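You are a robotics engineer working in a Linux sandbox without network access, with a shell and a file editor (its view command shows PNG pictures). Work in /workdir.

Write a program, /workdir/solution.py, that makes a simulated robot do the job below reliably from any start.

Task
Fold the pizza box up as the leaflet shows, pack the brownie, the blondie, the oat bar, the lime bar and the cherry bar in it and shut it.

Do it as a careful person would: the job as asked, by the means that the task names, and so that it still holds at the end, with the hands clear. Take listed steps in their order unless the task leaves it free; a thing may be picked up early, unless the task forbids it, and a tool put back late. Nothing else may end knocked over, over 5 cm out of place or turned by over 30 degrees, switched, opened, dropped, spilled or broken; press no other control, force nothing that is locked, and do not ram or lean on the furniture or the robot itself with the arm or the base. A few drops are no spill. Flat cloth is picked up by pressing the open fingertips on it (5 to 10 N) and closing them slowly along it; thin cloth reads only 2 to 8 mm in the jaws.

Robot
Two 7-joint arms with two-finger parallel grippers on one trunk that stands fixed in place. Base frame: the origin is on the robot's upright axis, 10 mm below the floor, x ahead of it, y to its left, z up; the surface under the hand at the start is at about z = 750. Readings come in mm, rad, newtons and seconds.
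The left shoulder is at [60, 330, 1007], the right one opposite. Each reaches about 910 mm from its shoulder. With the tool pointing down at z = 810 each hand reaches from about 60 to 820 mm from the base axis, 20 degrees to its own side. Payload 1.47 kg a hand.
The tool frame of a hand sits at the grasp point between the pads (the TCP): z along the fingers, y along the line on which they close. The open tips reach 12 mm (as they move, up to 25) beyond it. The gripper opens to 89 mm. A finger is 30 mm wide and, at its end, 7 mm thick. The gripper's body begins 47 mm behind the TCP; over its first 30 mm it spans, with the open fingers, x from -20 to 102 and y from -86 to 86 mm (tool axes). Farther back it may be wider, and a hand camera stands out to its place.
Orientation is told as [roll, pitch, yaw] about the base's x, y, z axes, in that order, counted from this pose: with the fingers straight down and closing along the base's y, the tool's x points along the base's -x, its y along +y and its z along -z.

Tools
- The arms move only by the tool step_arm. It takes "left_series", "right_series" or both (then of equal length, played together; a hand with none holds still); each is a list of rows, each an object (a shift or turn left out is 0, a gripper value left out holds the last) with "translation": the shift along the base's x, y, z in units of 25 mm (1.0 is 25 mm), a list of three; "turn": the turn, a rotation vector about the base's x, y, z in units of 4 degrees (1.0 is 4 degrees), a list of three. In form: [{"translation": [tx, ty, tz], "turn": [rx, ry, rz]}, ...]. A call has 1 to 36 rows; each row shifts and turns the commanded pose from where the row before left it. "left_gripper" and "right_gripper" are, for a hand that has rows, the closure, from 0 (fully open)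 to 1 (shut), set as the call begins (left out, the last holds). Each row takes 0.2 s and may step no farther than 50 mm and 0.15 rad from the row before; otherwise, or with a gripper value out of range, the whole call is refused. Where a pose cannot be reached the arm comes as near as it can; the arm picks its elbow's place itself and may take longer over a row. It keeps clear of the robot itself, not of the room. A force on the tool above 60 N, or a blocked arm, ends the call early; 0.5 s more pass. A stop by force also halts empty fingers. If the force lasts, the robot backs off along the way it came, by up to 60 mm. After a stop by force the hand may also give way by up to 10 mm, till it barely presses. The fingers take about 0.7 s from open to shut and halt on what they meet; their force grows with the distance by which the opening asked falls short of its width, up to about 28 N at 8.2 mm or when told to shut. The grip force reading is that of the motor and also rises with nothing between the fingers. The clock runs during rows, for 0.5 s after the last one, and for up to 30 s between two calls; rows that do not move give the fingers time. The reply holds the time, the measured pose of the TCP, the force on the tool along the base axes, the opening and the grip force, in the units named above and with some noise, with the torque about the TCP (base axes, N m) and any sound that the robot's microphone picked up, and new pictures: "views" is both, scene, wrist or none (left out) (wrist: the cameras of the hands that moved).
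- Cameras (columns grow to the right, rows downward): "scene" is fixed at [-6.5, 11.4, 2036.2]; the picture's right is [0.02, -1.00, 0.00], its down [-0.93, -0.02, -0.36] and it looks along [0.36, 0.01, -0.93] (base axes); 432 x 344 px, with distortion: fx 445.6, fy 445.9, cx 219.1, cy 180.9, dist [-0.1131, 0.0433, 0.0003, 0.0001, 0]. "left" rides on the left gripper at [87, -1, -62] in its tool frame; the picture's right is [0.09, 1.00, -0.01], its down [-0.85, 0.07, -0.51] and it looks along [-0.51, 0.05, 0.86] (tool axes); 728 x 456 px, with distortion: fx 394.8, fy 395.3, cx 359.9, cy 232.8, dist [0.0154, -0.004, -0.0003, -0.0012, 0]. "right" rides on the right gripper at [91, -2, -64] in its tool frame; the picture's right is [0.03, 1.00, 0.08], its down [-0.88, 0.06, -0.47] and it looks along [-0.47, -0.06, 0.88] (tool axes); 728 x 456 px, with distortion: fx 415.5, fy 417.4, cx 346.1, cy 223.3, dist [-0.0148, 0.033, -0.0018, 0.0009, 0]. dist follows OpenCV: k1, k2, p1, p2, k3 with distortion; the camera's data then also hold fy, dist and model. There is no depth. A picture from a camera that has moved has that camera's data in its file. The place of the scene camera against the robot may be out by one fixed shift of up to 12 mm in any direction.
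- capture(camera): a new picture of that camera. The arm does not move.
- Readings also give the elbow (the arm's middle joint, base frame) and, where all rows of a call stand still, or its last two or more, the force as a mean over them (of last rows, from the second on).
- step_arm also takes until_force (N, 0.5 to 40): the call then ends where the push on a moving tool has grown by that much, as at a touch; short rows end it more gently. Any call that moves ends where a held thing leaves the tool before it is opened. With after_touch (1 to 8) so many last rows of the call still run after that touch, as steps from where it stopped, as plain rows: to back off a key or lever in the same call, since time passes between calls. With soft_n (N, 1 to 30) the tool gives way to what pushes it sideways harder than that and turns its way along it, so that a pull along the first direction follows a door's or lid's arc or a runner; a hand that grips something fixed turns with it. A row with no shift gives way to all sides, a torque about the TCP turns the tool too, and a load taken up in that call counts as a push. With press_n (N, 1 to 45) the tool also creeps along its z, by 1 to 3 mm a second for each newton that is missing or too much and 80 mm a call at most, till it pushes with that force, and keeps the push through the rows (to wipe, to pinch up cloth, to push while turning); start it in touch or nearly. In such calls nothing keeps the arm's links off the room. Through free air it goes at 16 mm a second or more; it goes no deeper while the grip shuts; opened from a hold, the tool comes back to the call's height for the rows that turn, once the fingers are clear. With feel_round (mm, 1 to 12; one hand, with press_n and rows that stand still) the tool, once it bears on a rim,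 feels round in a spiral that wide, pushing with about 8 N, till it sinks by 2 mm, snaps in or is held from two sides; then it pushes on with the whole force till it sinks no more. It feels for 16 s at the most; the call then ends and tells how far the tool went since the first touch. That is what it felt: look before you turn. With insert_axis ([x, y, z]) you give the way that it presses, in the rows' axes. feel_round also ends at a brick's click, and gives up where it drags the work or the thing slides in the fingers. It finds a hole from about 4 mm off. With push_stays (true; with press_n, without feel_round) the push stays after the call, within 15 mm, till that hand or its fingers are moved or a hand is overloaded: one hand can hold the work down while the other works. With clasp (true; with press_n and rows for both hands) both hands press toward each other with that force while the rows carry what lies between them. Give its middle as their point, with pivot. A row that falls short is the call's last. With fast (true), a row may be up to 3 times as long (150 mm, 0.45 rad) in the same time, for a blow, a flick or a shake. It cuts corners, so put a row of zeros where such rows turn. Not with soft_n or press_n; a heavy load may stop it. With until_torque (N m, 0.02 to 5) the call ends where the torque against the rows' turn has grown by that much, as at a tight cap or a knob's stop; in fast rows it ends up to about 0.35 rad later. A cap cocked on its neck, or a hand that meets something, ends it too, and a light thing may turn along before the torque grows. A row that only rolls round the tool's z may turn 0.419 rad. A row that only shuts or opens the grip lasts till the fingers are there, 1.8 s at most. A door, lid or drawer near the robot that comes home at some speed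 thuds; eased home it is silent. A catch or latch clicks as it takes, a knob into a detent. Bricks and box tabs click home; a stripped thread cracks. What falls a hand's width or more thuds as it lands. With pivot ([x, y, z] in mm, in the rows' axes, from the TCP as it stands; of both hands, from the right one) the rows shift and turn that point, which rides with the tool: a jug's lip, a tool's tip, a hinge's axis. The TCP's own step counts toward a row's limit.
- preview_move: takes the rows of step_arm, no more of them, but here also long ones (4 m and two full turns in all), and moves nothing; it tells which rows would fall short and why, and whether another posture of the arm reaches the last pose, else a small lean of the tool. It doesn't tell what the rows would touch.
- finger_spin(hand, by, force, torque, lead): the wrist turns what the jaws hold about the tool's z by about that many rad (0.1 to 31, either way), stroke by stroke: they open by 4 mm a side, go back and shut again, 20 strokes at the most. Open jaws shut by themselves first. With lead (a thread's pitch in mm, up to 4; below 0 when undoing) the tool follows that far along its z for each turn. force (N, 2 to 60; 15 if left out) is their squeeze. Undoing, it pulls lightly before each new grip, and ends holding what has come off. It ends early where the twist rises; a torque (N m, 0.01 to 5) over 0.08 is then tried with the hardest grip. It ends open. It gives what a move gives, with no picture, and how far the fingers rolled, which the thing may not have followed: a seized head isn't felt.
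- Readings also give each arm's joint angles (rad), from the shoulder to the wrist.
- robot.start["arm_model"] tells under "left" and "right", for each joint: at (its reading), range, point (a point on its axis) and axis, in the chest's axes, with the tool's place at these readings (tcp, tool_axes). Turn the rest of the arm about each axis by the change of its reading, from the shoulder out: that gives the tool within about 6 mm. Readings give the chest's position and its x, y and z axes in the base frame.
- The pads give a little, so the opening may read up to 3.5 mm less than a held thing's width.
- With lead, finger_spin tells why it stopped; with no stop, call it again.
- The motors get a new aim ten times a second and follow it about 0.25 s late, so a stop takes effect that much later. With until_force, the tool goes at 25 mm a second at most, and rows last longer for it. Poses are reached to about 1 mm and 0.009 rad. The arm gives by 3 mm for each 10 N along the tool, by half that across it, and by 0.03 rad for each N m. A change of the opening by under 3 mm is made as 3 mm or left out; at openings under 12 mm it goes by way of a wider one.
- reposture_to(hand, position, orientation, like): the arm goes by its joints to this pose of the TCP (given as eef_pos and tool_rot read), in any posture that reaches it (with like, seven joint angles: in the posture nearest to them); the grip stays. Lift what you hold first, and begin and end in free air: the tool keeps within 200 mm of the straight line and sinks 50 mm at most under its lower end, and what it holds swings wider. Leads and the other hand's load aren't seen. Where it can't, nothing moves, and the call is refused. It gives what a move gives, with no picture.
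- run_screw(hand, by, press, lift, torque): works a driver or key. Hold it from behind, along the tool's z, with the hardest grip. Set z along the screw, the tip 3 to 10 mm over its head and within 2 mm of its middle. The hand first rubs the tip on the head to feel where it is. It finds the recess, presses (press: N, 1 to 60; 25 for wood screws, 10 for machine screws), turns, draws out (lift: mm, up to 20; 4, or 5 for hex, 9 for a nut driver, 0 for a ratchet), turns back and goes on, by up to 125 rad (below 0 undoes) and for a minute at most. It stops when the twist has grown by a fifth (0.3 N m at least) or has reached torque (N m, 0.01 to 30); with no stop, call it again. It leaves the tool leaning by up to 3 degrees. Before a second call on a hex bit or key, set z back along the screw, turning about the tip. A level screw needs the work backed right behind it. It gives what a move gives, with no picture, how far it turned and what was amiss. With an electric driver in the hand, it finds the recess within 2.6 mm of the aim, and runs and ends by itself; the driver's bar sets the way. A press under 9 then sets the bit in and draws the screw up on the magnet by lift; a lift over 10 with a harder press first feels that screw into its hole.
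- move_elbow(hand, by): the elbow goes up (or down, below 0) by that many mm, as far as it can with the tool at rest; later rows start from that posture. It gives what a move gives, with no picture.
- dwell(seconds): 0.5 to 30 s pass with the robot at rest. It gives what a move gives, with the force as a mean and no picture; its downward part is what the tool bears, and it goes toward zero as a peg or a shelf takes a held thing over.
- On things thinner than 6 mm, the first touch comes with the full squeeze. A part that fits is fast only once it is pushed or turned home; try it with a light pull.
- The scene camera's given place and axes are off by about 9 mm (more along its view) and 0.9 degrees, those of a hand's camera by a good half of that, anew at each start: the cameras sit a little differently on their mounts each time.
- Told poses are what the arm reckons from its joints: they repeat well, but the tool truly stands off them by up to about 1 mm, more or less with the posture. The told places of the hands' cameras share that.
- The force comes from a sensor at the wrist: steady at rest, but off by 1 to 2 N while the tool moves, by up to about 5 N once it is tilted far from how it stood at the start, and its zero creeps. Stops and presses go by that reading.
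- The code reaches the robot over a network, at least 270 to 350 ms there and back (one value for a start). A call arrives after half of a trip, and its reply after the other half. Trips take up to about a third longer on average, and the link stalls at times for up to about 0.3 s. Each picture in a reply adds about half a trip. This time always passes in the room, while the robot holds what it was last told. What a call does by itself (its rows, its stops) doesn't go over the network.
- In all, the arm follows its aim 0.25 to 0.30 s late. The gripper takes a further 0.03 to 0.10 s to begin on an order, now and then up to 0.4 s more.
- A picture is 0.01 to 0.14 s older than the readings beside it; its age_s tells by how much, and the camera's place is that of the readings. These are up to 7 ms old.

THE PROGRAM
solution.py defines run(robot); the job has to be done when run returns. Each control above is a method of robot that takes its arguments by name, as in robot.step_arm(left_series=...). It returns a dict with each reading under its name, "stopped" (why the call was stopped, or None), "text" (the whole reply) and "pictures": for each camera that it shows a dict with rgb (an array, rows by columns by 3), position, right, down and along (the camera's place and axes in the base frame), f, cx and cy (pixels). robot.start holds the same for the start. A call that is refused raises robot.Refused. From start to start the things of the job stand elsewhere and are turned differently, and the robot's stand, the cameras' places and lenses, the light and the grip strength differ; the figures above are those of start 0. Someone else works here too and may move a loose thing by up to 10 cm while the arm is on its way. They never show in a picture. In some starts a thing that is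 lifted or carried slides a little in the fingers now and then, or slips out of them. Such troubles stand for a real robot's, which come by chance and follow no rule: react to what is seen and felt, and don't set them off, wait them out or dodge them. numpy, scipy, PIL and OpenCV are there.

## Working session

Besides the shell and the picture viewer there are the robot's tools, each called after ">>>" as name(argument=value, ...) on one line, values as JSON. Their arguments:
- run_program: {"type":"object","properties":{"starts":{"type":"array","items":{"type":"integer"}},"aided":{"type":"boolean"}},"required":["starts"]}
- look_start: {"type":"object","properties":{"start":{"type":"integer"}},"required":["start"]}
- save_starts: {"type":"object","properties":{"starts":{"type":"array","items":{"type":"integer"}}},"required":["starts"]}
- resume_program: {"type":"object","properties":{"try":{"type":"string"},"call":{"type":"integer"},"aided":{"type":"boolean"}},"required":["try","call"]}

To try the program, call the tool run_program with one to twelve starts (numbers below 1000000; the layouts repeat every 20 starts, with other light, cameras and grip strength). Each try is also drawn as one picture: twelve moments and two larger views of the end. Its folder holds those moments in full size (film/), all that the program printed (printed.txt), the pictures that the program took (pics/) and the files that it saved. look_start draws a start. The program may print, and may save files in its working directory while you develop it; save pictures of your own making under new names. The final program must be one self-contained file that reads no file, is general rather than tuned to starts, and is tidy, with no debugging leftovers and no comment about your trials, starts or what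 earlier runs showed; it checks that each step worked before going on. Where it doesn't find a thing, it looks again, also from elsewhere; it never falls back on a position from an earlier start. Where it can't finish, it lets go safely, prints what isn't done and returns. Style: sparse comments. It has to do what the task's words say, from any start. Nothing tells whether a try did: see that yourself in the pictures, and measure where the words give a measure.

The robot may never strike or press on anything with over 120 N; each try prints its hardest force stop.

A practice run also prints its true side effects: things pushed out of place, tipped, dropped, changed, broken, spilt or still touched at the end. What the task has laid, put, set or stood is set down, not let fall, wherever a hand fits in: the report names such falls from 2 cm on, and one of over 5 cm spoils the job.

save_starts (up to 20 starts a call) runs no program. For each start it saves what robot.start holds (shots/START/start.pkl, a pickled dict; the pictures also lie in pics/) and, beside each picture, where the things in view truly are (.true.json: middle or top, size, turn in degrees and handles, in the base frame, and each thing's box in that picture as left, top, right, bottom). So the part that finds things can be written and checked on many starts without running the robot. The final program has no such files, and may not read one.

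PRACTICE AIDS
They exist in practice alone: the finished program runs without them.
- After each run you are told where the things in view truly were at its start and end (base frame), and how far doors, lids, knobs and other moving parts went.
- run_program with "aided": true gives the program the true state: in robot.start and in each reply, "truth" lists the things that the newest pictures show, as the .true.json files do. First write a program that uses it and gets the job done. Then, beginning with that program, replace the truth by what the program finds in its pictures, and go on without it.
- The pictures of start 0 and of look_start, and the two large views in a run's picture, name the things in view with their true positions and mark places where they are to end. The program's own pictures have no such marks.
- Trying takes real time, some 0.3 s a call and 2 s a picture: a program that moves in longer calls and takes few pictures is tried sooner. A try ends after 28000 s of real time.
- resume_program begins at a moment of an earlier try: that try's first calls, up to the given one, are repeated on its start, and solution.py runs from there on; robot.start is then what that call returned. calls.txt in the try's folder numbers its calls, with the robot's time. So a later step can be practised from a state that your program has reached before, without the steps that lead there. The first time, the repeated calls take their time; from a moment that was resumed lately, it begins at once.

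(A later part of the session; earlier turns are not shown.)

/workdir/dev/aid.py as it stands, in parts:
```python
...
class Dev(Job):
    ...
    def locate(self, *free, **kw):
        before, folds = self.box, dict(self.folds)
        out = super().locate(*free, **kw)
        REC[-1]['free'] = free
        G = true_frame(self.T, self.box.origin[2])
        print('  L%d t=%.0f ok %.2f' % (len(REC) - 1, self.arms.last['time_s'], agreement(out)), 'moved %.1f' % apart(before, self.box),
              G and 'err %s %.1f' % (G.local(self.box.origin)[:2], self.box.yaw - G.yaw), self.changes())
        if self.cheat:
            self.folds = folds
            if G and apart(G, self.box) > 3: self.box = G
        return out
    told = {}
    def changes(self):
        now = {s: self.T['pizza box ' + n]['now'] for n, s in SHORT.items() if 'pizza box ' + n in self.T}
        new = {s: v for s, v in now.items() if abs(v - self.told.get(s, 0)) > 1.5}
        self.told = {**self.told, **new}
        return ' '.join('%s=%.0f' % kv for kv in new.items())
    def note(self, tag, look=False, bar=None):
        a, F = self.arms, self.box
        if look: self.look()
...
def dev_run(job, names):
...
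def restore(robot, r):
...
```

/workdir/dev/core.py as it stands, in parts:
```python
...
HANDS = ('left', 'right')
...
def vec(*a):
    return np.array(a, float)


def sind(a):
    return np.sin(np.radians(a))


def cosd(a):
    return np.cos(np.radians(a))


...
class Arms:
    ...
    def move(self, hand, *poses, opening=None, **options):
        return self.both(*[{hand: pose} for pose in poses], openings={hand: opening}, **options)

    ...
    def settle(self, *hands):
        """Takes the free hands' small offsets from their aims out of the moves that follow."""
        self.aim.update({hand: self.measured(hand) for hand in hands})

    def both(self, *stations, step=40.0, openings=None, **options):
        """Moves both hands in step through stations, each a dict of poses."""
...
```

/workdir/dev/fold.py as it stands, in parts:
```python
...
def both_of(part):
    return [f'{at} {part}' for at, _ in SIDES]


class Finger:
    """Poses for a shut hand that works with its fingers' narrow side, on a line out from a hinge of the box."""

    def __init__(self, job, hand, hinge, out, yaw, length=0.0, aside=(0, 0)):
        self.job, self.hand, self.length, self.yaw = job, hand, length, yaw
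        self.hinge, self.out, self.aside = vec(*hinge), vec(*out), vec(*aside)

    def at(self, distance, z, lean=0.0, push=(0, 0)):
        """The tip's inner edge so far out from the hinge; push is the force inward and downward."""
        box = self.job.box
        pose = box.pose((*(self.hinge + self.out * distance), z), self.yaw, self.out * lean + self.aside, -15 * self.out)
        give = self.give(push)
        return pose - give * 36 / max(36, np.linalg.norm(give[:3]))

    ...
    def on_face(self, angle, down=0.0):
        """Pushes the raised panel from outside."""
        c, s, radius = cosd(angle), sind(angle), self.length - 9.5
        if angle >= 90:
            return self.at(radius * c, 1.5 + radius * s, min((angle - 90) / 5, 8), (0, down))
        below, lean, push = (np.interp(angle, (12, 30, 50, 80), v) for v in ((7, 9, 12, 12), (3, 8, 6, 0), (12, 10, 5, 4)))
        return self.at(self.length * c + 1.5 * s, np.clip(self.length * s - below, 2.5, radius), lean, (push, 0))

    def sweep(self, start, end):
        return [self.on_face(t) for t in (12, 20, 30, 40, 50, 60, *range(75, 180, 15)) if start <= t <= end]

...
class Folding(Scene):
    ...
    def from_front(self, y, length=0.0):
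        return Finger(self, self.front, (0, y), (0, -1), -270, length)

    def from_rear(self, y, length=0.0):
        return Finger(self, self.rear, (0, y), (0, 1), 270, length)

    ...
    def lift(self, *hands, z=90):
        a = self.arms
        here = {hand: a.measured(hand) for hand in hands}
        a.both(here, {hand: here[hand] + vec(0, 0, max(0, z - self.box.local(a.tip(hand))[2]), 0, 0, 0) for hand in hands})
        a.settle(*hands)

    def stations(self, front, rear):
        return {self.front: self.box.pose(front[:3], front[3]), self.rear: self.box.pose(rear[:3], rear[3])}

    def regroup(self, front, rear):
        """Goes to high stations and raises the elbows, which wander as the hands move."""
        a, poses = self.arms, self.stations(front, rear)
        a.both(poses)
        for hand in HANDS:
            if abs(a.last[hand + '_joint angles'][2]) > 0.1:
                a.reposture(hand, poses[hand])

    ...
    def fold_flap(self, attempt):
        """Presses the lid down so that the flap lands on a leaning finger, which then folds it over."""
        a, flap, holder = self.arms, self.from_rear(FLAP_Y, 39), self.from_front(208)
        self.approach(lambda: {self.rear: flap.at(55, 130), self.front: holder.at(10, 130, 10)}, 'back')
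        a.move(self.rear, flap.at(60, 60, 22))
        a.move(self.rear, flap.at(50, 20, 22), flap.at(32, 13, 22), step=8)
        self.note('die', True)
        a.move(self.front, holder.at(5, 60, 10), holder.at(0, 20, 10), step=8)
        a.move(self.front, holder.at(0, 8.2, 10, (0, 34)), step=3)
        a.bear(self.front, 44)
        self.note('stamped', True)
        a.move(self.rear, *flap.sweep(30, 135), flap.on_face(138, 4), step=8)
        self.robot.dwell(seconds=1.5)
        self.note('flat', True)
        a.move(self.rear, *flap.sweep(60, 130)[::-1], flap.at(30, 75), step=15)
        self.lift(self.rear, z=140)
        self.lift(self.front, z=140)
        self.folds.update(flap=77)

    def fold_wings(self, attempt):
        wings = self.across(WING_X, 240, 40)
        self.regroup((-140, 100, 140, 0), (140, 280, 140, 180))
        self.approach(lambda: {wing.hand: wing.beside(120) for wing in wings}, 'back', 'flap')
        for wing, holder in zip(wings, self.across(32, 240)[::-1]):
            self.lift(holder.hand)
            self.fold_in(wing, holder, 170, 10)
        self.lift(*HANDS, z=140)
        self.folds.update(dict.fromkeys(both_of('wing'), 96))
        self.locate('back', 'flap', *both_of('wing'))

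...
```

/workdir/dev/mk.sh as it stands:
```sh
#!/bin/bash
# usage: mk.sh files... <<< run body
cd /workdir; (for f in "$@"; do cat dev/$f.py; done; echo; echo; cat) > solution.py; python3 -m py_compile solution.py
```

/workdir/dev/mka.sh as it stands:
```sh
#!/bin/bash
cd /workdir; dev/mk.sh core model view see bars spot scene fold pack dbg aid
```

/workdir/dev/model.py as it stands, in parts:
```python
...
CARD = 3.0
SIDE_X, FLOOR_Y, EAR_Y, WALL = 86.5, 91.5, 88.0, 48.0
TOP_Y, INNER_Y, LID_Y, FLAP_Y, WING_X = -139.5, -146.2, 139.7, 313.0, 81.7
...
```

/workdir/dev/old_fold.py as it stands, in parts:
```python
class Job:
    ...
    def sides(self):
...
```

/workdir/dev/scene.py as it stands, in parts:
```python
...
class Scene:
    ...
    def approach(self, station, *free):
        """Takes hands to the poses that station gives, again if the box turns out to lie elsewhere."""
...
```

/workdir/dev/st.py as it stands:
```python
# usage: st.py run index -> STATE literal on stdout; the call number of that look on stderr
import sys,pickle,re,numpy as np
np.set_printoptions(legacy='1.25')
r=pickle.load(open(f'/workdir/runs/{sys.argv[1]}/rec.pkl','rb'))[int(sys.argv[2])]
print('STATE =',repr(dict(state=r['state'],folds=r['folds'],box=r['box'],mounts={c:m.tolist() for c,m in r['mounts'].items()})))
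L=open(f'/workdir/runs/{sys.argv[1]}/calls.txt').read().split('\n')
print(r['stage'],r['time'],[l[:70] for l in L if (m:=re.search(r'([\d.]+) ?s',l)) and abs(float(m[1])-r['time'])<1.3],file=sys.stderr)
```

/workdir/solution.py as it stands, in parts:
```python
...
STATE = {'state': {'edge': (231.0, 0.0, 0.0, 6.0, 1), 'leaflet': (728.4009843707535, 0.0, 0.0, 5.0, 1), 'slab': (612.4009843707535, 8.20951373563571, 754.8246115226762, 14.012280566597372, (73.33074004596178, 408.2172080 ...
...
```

>>> resume_program(try="083_start21", call=197, aided=true)

```text
start 21: the program crashed; ended at 379 s after 1 calls; force stops 0; side effects: none; picture: runs/092_start21/film.png
truly, at the start (base frame, mm): pizza box middle [460.0, -171.0, 744.0], turned 29.0 degrees; brownie middle [628.0, -67.0, 766.0], turned 58.0 degrees; pizza box inside top [459.0, -169.0, 745.0], turned 29.0 degrees; blondie middle [602.0, 72.0, 765.0], turned 26.0 degrees; oat bar middle [655.0, -141.0, 765.0], turned 152.0 degrees; lime bar middle [612.0, 2.0, 766.0], turned 169.0 degrees; cherry bar middle [575.0, 146.0, 766.0], turned 109.0 degrees; pizza box right lid wing middle [438.0, 79.0, 744.0], turned to 0.0 degrees (shut 90.0, open 0.0); pizza box lid flap middle [300.0, 121.0, 744.0], turned to 0.0 degrees (shut 90.0, open 0.0); pizza box lid middle [351.0, 28.0, 744.0], turned to 0.0 degrees (shut 90.0, open 0.0); pizza box left side middle [362.0, -224.0, 744.0], turned to 0.0 degrees (shut 90.0, open 0.0); pizza box back wall middle [404.0, -69.0, 744.0], turned to -0.0 degrees (shut 90.0, open 0.0); pizza box right back ear middle [501.0, -17.0, 744.0], turned to 0.0 degrees (shut 90.0, open 0.0); pizza box front wall middle [515.0, -272.0, 744.0], turned to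 -0.0 degrees (shut 90.0, open 0.0); pizza box left back ear middle [307.0, -123.0, 744.0], turned to 0.0 degrees (shut 90.0, open 0.0); pizza box left front ear middle [419.0, -327.0, 744.0], turned to -0.0 degrees (shut 90.0, open 0.0)
truly, at the end (base frame, mm): pizza box middle [392.0, -89.0, 744.0], turned 8.0 degrees; brownie middle [628.0, -67.0, 766.0], turned 58.0 degrees; pizza box inside top [392.0, -88.0, 746.0], turned 8.0 degrees; blondie middle [602.0, 72.0, 765.0], turned 26.0 degrees; oat bar middle [655.0, -141.0, 765.0], turned 152.0 degrees; lime bar middle [612.0, 2.0, 766.0], turned 169.0 degrees; cherry bar middle [575.0, 146.0, 766.0], turned 109.0 degrees; pizza box wall top middle [405.0, -177.0, 792.0], turned to 93.1 degrees (shut 90.0, open 0.0); pizza box inner wall middle [404.0, -173.0, 768.0], turned to 86.0 degrees (shut 90.0, open 0.0); pizza box front wall middle [405.0, -180.0, 768.0], turned to 89.4 degrees (shut 90.0, open 0.0); pizza box lid flap middle [344.0, 239.0, 744.0], turned to 0.1 degrees (shut 90.0, open 0.0); pizza box right side middle [477.0, -77.0, 768.0], turned to 91.6 degrees (shut 90.0, open 0.0); pizza box left side middle [307.0, -102.0, 768.0], turned to 91.6 degrees (shut 90.0, open 0.0); pizza box left back ear middle [321.0, -13.0, 767.0], turned to 95.3 degrees (shut 90.0, open 0.0); pizza box right back ear middle [438.0, 4.0, 767.0], turned to 94.6 degrees (shut 90.0, open 0.0); pizza box lid middle [359.0, 135.0, 744.0], turned to 0.0 degrees (shut 90.0, open 0.0)
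truly, parts that move: pizza box right lid wing turns from 90 (shut) to 0 (open) degrees: 0 at the start, 0 to 0 on the way, 0 at the end; pizza box lid flap turns from 90 (shut) to 0 (open) degrees: 0 at the start, 0 to 0.1 on the way, 0.1 at the end; pizza box lid turns from 90 (shut) to 0 (open) degrees: 0 at the start, 0 to 0 on the way, 0 at the end; pizza box left side turns from 90 (shut) to 0 (open) degrees: 0 at the start, 0 to 91.6 on the way, 91.6 at the end; pizza box back wall turns from 90 (shut) to 0 (open) degrees: -0 at the start, -0 to -0 on the way, -0 at the end; pizza box right back ear turns from 90 (shut) to 0 (open) degrees: 0 at the start, 0 to 94.6 on the way, 94.6 at the end; pizza box front wall turns from 90 (shut) to 0 (open) degrees: -0 at the start, -0 to 89.4 on the way, 89.4 at the end; pizza box left back ear turns from 90 (shut) to 0 (open) degrees: 0 at the start, 0 to 95.3 on the way, 95.3 at the end
Traceback (most recent call last):
  File "solution.py", line 1337, in run
    j.lift(*HANDS, z=140)
    ~~~~~~^^^^^^^^^^^^^^^
  File "solution.py", line 861, in lift
    a.both(here, {hand: here[hand] + vec(0, 0, max(0, z - self.box.local(a.tip(hand))[2]), 0, 0, 0) for hand in hands})
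    ~~~~~~^^^^^^^^^^^^^^^^^^^^^^^^^^^^^^^^^^^^^^^^^^^^^^^^^^^^^^^^^^^^^^^^^^^^^^^^^^^^^^^^^^^^^^^^^^^^^^^^^^^^^^^^^^^^^
  File "solution.py", line 163, in both
    return self.play(paths, openings, **options)
           ~~~~~~~~~^^^^^^^^^^^^^^^^^^^^^^^^^^^^
  File "solution.py", line 134, in play
    raise Failure(self.last['stopped'] or 'a pose is out of reach')
<run_path>.Failure: stopped in row 3 (left hand): the arm was blocked (forearm on something outside); the commanded pose is now the measured one
```

```bash
cd /workdir && sed -i "s/^    j.lift(\*HANDS, z=140)$/    a.reposture('left', a.aim['left'] + vec(60, 0, 50, 0, 0, 0)); j.lift(*HANDS, z=140)/" solution.py && tail -20 solution.py | head -5
```

```text
STATE = {'state': {'edge': (231.0, 0.0, 0.0, 6.0, 1), 'leaflet': (728.4009843707535, 0.0, 0.0, 5.0, 1), 'slab': (612.4009843707535, 8.20951373563571, 754.8246115226762, 14.012280566597372, (73.33074004596178, 408.21720805554486, 0.0)), 'packed': [], 'cameras': ('left', 'right', 'scene')}, 'folds': {'near side': 92, 'far side': 92, 'near front ear': 95, 'far front ear': 95, 'near back ear': 95, 'far back ear': 95, 'front': 90, 'top': 90, 'inner': 90, 'near wing': 20, 'far wing': 20}, 'box': (392.71523905855537, -90.12968264816656, 742.8269267543494, 8.08867059953445, 1), 'mounts': {'left': [5.437165065586818, 2.9187145362217053, 14.25442944385408, 0.06370179520329698, -0.16094161094289333, -0.4055468730476498], 'right': [-0.877896645504526, -0.9014551746060835, -1.8400366578455383, 0.18764706601052428, 0.10696752799111267, -0.04313304137032669], 'scene': [3.460198056220531, -0.7336899175466243, 8.04598419366177, -0.593352177206371, -1.120559351151607, 0.08182969343995117]}}
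def run(robot):
    j = restore(robot, STATE); a = j.arms
    wings = j.across(WING_X, 240, 40); w = wings[0]
```

>>> resume_program(try="083_start21", call=197, aided=true)

```text
start 21: the program ran to its end; ended at 518 s after 105 calls; force stops 0; side effects: bake box lid is still touched; bake box left dust is still touched; picture: runs/093_start21/film.png
truly, at the start (base frame, mm): pizza box middle [460.0, -171.0, 744.0], turned 29.0 degrees; brownie middle [628.0, -67.0, 766.0], turned 58.0 degrees; pizza box inside top [459.0, -169.0, 745.0], turned 29.0 degrees; blondie middle [602.0, 72.0, 765.0], turned 26.0 degrees; oat bar middle [655.0, -141.0, 765.0], turned 152.0 degrees; lime bar middle [612.0, 2.0, 766.0], turned 169.0 degrees; cherry bar middle [575.0, 146.0, 766.0], turned 109.0 degrees; pizza box right lid wing middle [438.0, 79.0, 744.0], turned to 0.0 degrees (shut 90.0, open 0.0); pizza box lid flap middle [300.0, 121.0, 744.0], turned to 0.0 degrees (shut 90.0, open 0.0); pizza box lid middle [351.0, 28.0, 744.0], turned to 0.0 degrees (shut 90.0, open 0.0); pizza box left side middle [362.0, -224.0, 744.0], turned to 0.0 degrees (shut 90.0, open 0.0); pizza box back wall middle [404.0, -69.0, 744.0], turned to -0.0 degrees (shut 90.0, open 0.0); pizza box right back ear middle [501.0, -17.0, 744.0], turned to 0.0 degrees (shut 90.0, open 0.0); pizza box front wall middle [515.0, -272.0, 744.0], turned to -0.0 degrees (shut 90.0, open 0.0); pizza box left back ear middle [307.0, -123.0, 744.0], turned to 0.0 degrees (shut 90.0, open 0.0); pizza box left front ear middle [419.0, -327.0, 744.0], turned to -0.0 degrees (shut 90.0, open 0.0)
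truly, at the end (base frame, mm): pizza box middle [395.0, -90.0, 744.0], turned 8.0 degrees; brownie middle [628.0, -67.0, 766.0], turned 58.0 degrees; pizza box inside top [394.0, -88.0, 746.0], turned 8.0 degrees; blondie middle [602.0, 72.0, 765.0], turned 26.0 degrees; oat bar middle [655.0, -141.0, 765.0], turned 152.0 degrees; lime bar middle [612.0, 2.0, 766.0], turned 169.0 degrees; cherry bar middle [575.0, 146.0, 766.0], turned 109.0 degrees; pizza box left lid wing middle [282.0, 126.0, 763.0], turned to 92.7 degrees (shut 90.0, open 0.0); pizza box lid middle [362.0, 134.0, 744.0], turned to 0.1 degrees (shut 90.0, open 0.0); pizza box right lid wing middle [460.0, 152.0, 751.0], turned to 21.3 degrees (shut 90.0, open 0.0); pizza box lid flap middle [347.0, 239.0, 744.0], turned to 0.1 degrees (shut 90.0, open 0.0); pizza box back wall middle [378.0, 25.0, 744.0], turned to -0.1 degrees (shut 90.0, open 0.0); pizza box right back ear middle [441.0, 4.0, 767.0], turned to 94.6 degrees (shut 90.0, open 0.0); pizza box left back ear middle [324.0, -13.0, 767.0], turned to 95.3 degrees (shut 90.0, open 0.0); pizza box left side middle [310.0, -102.0, 768.0], turned to 91.6 degrees (shut 90.0, open 0.0); pizza box right side middle [480.0, -77.0, 768.0], turned to 91.6 degrees (shut 90.0, open 0.0)
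truly, parts that move: pizza box right lid wing turns from 90 (shut) to 0 (open) degrees: 0 at the start, 0 to 21.4 on the way, 21.3 at the end; pizza box lid flap turns from 90 (shut) to 0 (open) degrees: 0 at the start, 0 to 0.1 on the way, 0.1 at the end; pizza box lid turns from 90 (shut) to 0 (open) degrees: 0 at the start, 0 to 0.1 on the way, 0.1 at the end; pizza box left side turns from 90 (shut) to 0 (open) degrees: 0 at the start, 0 to 91.6 on the way, 91.6 at the end; pizza box back wall turns from 90 (shut) to 0 (open) degrees: -0 at the start, -0.1 to -0 on the way, -0.1 at the end; pizza box right back ear turns from 90 (shut) to 0 (open) degrees: 0 at the start, 0 to 94.6 on the way, 94.6 at the end; pizza box front wall turns from 90 (shut) to 0 (open) degrees: -0 at the start, -0 to 89.4 on the way, 89.4 at the end; pizza box left back ear turns from 90 (shut) to 0 (open) degrees: 0 at the start, 0 to 95.3 on the way, 95.3 at the end
  L0 t=391 ok 0.81 moved 2.8 err [-0.3  0.6] -0.0 Rs=92 Lbe=95 Rbe=95 Lw=28 Rw=21
[ 0.1 -0.1]
L45:45.2/2.8/-0.9  L60:58.2/4.2/-2.0  L75:73.0/4.1/-0.6  L85:85.0/4.2/0.2  L88:87.2/4.5/0.1  L91:90.8/4.3/0.4  wait:90.9/4.2/0.4  wait:90.9/4.2/0.2  U89:90.2/3.2/-0.5  U87:88.3/3.2/-0.7  U85:85.5/2.5/-1.0  U82:83.0/1.9/-0.6  U78:78.2/2.3/-0.1  U72:73.5/2.4/-0.3  U65:66.8/1.6/-0.3  U58:60.8/1.6/0.0  U50:53.6/0.5/-0.1  U42:52.9/-0.0/-0.3  U58:60.3/1.4/0.1  U72:74.3/1.7/-0.8  U82:83.7/2.3/-0.8  U88:89.5/3.9/0.2  U91:92.7/4.3/0.1
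```

```bash
cd /workdir
python3 - <<'EOF'
p='dev/fold.py'; s=open(p).read()
open('dev/old_fold2.py','w').write(s)
s=s.replace("a.move(self.rear, *flap.sweep(30, 135), flap.on_face(138, 4), step=8)\n        self.robot.dwell(seconds=1.5)","a.move(self.rear, *flap.sweep(30, 165), flap.on_face(170, 10), step=8)\n        self.robot.dwell(seconds=3)").replace("*flap.sweep(60, 130)[::-1]","*flap.sweep(60, 165)[::-1]").replace("self.folds.update(flap=77)","self.folds.update(flap=100)")
s=s[:s.index("    def fold_wings(self, attempt):")]+'''    def crease_lid(self, attempt):
        """Swings the lid over till it meets the sides, so that it stands upright afterwards."""
        a, lid, stop = self.arms, self.from_rear(0), self.from_front(-81)

        def behind(back, fold, radius=156):
            lean = np.interp(back + fold, (90, 150), (22, 6))
            along = max(back + fold, 90 - lean)
            return lid.at(*(on_lid(back, fold, radius + 18, -1.5) - 18 * vec(cosd(along), sind(along))), lean)

        a.both(self.stations((-50, -80, 170, -270), (50, 300, 170, 270)), openings=dict.fromkeys(HANDS, 0))
        self.regroup((0, -110, 150, -270), (0, 360, 150, 270))
        self.approach(lambda: {self.front: stop.at(0, 110, 18), self.rear: lid.at(350, 120)}, 'back', *both_of('wing'))
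        a.move(self.front, stop.at(0, 60, 18), step=15)
        a.settle(self.front)
        a.move(self.front, stop.at(0, 55, 18, (0, 25)), step=4)
        a.move(self.rear, lid.at(350, 50, 22))
        a.move(self.rear, lid.at(335, 15, 22), lid.at(304, 15, 22), lid.at(298, 35, 22), step=6)
        self.note('under')
        swing = [behind(22, 0), behind(30, 6), *[behind(b, 12) for b in (40, 50, 60, 70, 80, 89)], behind(90, 22),
                 *[behind(90, t, 60 / sind(t)) for t in (25, 30, 40, 50, 60)]]
        a.move(self.rear, *swing[:-2], step=15)
        a.move(self.rear, *swing[-2:], step=5, touch=True, until_force=8)
        self.robot.dwell(seconds=3)
        self.note('lid 60', True)
        a.move(self.rear, *swing[-2:3:-1], lid.at(260, 200, 10), lid.at(260, 260), step=15)
        self.lift(self.front, z=150)
        self.folds.update(back=53, lid=33)

    def shut_lid(self, attempt):
        """Pinches the wings in between both hands and lowers the lid by them. Their spring then keeps it shut."""
        a = self.arms

        def pinch(p, lean, gap=1.5, force=0.0):
            y, z = p - 20 * vec(sind(lean), cosd(lean))
            return {hand: Finger(self, hand, (s * WING_X, y), (s, 0), 90 + 90 * s, aside=(0, lean)).at(gap, z, 0, (force, 0))
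                    for hand, s in ((self.front, -1), (self.rear, 1))}

        def hold(back, fold, lean, depth, ahead, *grip):
            """The fingers' middle lies so far ahead of a point of the wings."""
            return pinch(on_lid(back, fold, 125, depth) + ahead * vec(-cosd(lean), sind(lean)), lean, *grip)

        self.regroup((-150, -60, 200, 0), (160, 150, 260, 180))
        a.both(dict(a.aim), openings=dict.fromkeys(HANDS, 30))
        self.approach(lambda: pinch(vec(60, 200), -18, 55), 'back', 'lid', *both_of('wing'))
        back, fold = self.truly('back', 'lid')
        a.both(hold(back, fold, -18, 20, -20, 45), step=15)
        self.note('beside', True)
        for t in (30, 45, 60, 70, 80):
            a.both(hold(back, fold, -18, 39.7 * sind(t), -20, 39.7 * cosd(t) + 1.5, 4.5), step=3)
            self.note('wings %d' % t, True)
        a.both(hold(back, fold, -18, 39.7, -20, 1.5, 9), step=2)
        self.note('firm', True)
        a.both(hold(back, fold, -18, 39.7, -20, 3.5, 3), step=2)
        for k in (0.5, 1):
            a.both(hold(back + k * (76 - back), fold + k * (44 - fold), -18 + 8 * k, 39.7, -20, 3.5, 3), step=5)
            self.note('tip', True)
        a.both(hold(76, 44, -10, 39.7, -20, 1.5, 16), step=2)
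        self.note('firm', True)
        for b, f, lean in ((82, 48, -8), (86, 55, -5), (87, 66, 0), (87, 76, 0), (87, 84, 0)):
            a.both(pinch(on_lid(b, f, 112, 2) + 20 * vec(-cosd(lean), sind(lean)), lean, 1.5, 16), step=4)
            self.note('down %d' % (b + f), True)
        a.both(pinch(on_lid(87, 84, 112, 2) - (20, 0), 0, 12), step=4)
        self.note('free', True)
        self.robot.dwell(seconds=5)
        self.note('later', True)
'''
s=s.replace('''class Finger:''','''def on_lid(back, fold, along, depth):
    """y and z of a point so far along the lid and inward from it, at these angles of the back wall and the lid."""
    c, s = cosd(back + fold), sind(back + fold)
    return vec(FLOOR_Y, CARD / 2) + (LID_Y - FLOOR_Y) * vec(cosd(back), sind(back)) + along * vec(c, s) + depth * vec(-s, c)


class Finger:''',1)
open(p,'w').write(s)
p='dev/aid.py'; s=open(p).read()
s=s.replace('''    told = {}''','''    def truly(self, *names):
        print('  seen', {n: round(self.seen[n], 1) for n in names})
        return [self.told[dict(back='bw', lid='lid')[n]] for n in names]
    told = {}''').replace("        if self.cheat:\n","        self.seen = dict(self.folds)\n        if self.cheat:\n")
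open(p,'w').write(s)
EOF
(python3 dev/st.py 090_start21 3; cat <<'EOF'
def run(robot): dev_run(restore(robot, STATE), 'fold_flap crease_lid shut_lid')
EOF
) | dev/mka.sh
```

```text
fold_flap 455.6 ['231 455.6 s step_arm', '232 456.0 s capture', '233 456.4 s capture', '234 456.9 s capture']
```

>>> resume_program(try="090_start21", call=231, aided=true)

```text
start 21: the program ran to its end; ended at 616 s after 120 calls; force stops 0; side effects: bake box lid is still touched; picture: runs/094_start21/film.png
truly, at the start (base frame, mm): pizza box middle [460.0, -171.0, 744.0], turned 29.0 degrees; brownie middle [628.0, -67.0, 766.0], turned 58.0 degrees; pizza box inside top [459.0, -169.0, 745.0], turned 29.0 degrees; blondie middle [602.0, 72.0, 765.0], turned 26.0 degrees; oat bar middle [655.0, -141.0, 765.0], turned 152.0 degrees; lime bar middle [612.0, 2.0, 766.0], turned 169.0 degrees; cherry bar middle [575.0, 146.0, 766.0], turned 109.0 degrees; pizza box right lid wing middle [438.0, 79.0, 744.0], turned to 0.0 degrees (shut 90.0, open 0.0); pizza box lid flap middle [300.0, 121.0, 744.0], turned to 0.0 degrees (shut 90.0, open 0.0); pizza box lid middle [351.0, 28.0, 744.0], turned to 0.0 degrees (shut 90.0, open 0.0); pizza box left side middle [362.0, -224.0, 744.0], turned to 0.0 degrees (shut 90.0, open 0.0); pizza box back wall middle [404.0, -69.0, 744.0], turned to -0.0 degrees (shut 90.0, open 0.0); pizza box right back ear middle [501.0, -17.0, 744.0], turned to 0.0 degrees (shut 90.0, open 0.0); pizza box front wall middle [515.0, -272.0, 744.0], turned to -0.0 degrees (shut 90.0, open 0.0); pizza box left back ear middle [307.0, -123.0, 744.0], turned to 0.0 degrees (shut 90.0, open 0.0); pizza box left front ear middle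 [419.0, -327.0, 744.0], turned to -0.0 degrees (shut 90.0, open 0.0)
truly, at the end (base frame, mm): pizza box middle [463.0, -356.0, 791.0], turned 3.0 degrees; brownie middle [628.0, -67.0, 766.0], turned 58.0 degrees; pizza box inside top [463.0, -354.0, 791.0], turned 3.0 degrees; blondie middle [602.0, 72.0, 765.0], turned 26.0 degrees; oat bar middle [655.0, -141.0, 765.0], turned 152.0 degrees; lime bar middle [612.0, 2.0, 766.0], turned 169.0 degrees; cherry bar middle [575.0, 146.0, 766.0], turned 109.0 degrees; pizza box right lid wing middle [539.0, -144.0, 788.0], turned to 72.2 degrees (shut 90.0, open 0.0); pizza box lid flap middle [447.0, -74.0, 813.0], turned to 100.7 degrees (shut 90.0, open 0.0); pizza box lid middle [452.0, -147.0, 770.0], turned to 17.3 degrees (shut 90.0, open 0.0); pizza box left lid wing middle [358.0, -154.0, 784.0], turned to 50.1 degrees (shut 90.0, open 0.0); pizza box right back ear middle [517.0, -267.0, 767.0], turned to 93.6 degrees (shut 90.0, open 0.0); pizza box back wall middle [458.0, -254.0, 744.0], turned to 30.5 degrees (shut 90.0, open 0.0); marble slab middle [614.0, 9.0, 749.0], turned -76.0 degrees; pizza box left back ear middle [400.0, -274.0, 767.0], turned to 94.0 degrees (shut 90.0, open 0.0); pizza box left side middle [377.0, -349.0, 811.0], turned to 91.6 degrees (shut 90.0, open 0.0)
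truly, parts that move: pizza box right lid wing turns from 90 (shut) to 0 (open) degrees: 0 at the start, 0 to 127.8 on the way, 72.2 at the end; pizza box lid flap turns from 90 (shut) to 0 (open) degrees: 0 at the start, 0 to 171.9 on the way, 100.7 at the end; pizza box lid turns from 90 (shut) to 0 (open) degrees: 0 at the start, 0 to 59.4 on the way, 17.3 at the end; pizza box left side turns from 90 (shut) to 0 (open) degrees: 0 at the start, 0 to 91.6 on the way, 91.6 at the end; pizza box back wall turns from 90 (shut) to 0 (open) degrees: -0 at the start, -0 to 90.7 on the way, 30.5 at the end; pizza box right back ear turns from 90 (shut) to 0 (open) degrees: 0 at the start, 0 to 94.6 on the way, 93.6 at the end; pizza box front wall turns from 90 (shut) to 0 (open) degrees: -0 at the start, -0 to 89.8 on the way, 89.4 at the end; pizza box left back ear turns from 90 (shut) to 0 (open) degrees: 0 at the start, 0 to 95.3 on the way, 94 at the end
fold_flap
  L0 t=457 ok 0.80 moved 5.2 err [-1.5  0.1] -0.2 Ls=92 Rs=92 Lbe=95 Rbe=95 wt=93 iw=86 bw=4 lid=6 Lw=27 Rw=22
  die [ -0.6 360.3   7.2] F[ 0 -1 -1]   
  stamped [ -3.1 191.3   4.3] F[-1  0 43] [ -1.2 361.2   6.5] F[ 0  3 -1] lid=4 fl=22  
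  flat [ -3.1 191.3   4.3] F[-1  1 43] [ -1.3 299.7   4.3] F[1 0 5] fl=172  
crease_lid
  L4 t=499 ok 0.71 moved 3.3 err [-1.3 -1. ] -0.3 fw=89 lid=6 fl=101
  under [ -2.7 -97.4  47.5] F[ 0 -1 20] [ -0.5 311.9  29.4] F[ 1 -1 -1]  ELBOW 361 
  lid 60 [ -2.6 -97.4  47.5] F[ 0 -1 20] [-0.7 47.3 84.5] F[-1  0  1] bw=91 lid=59  
shut_lid
  L6 t=550 ok 0.73 moved 3.2 err [-0.9 -0.1] -0.2 bw=46 lid=31
  seen {'back': np.float64(45.1), 'lid': np.float64(31.4)}
  beside   
  wings 30 [-131.7  157.5  150.7] F[-3  0  1] [131.9 158.1 149.8] F[ 3  1 -1] Lw=34 Rw=25  
  wings 45 [-126.1  149.6  151.9] F[-5  1  2] [127.  150.1 151.6] F[ 5  1 -1] bw=44 Lw=50 Rw=35  
  wings 60 [-117.9  143.8  153.3] F[-5  0  2] [118.9 143.9 152.3] F[4 1 0] Lw=76 Rw=40  
  wings 70 [-112.   140.7  153.9] F[-6  1  1] [113.4 141.  153.3] F[ 6  0 -1] Lw=93  
  wings 80 [-105.9  138.9  154. ] F[-6  1  0] [106.1 139.  152.9] F[ 5  0 -1] Lw=89 Rw=68  
  firm [-97.7 138.4 153.8] F[-8  1  0] [ 98.7 138.5 153.7] F[ 8  1 -1] Rw=92  
  tip [-99.4  80.2 145.7] F[-3  0  0] [100.8  81.1 146.7] F[2 0 1] bw=36 Lw=86 Rw=88  
  tip [-99.5  28.7 118.9] F[-3  1  0] [101.5  30.3 120.1] F[3 0 0] bw=33 Lw=84  
  firm [-96.6  29.5 119.9] F[-14   0   0] [ 98.1  29.9 119.2] F[13  1 -1] lid=29 Lw=86 Rw=100  
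  down 130 [-96.1   7.2 110.6] F[-14   0   1] [ 97.7   8.1 109.2] F[13  1 -1] Rw=105  
  down 141 [-95.6 -11.3  97.5] F[-13   1   1] [ 97.3 -11.3  94.8] F[13  0 -1] Lw=84 Rw=108  
  down 153 [-95.8 -26.9  79.6] F[-13   0   1] [ 96.5 -26.6  76.7] F[13  0 -1] Rw=112  
  down 163 [-91.8 -32.7  62.4] F[-5  0  0] [ 89.4 -35.6  57.5] F[5 0 0] lid=16 Lw=74 Rw=127  
  down 171 [-89.1 -35.3  49. ] F[-2  1  0] [ 86.2 -40.5  42. ] F[0 0 3] bw=30 Lw=50 Rw=72  
  free [-109.   -37.5   44.4] F[0 1 0] [110.5 -36.2  45. ] F[ 0 -1 -1] lid=17  
  later [-109.   -37.5   44.4] F[0 1 0] [110.5 -36.2  45. ] F[ 0 -1 -1]
```

```bash
cd /workdir && wc -l dev/*.py
```

```text
    76 dev/aid.py
    92 dev/bars.py
    88 dev/base.py
   184 dev/core.py
    40 dev/dbg.py
    46 dev/exp.py
    23 dev/fitk.py
   389 dev/fold.py
     6 dev/joints.py
    30 dev/lab.py
    70 dev/model.py
    17 dev/mont.py
   150 dev/old_fold.py
   363 dev/old_fold2.py
   130 dev/pack.py
     6 dev/rect.py
   107 dev/scene.py
    86 dev/see.py
    17 dev/shots.py
    61 dev/spot.py
     7 dev/st.py
    12 dev/t_place.py
   125 dev/view.py
  2125 total
```

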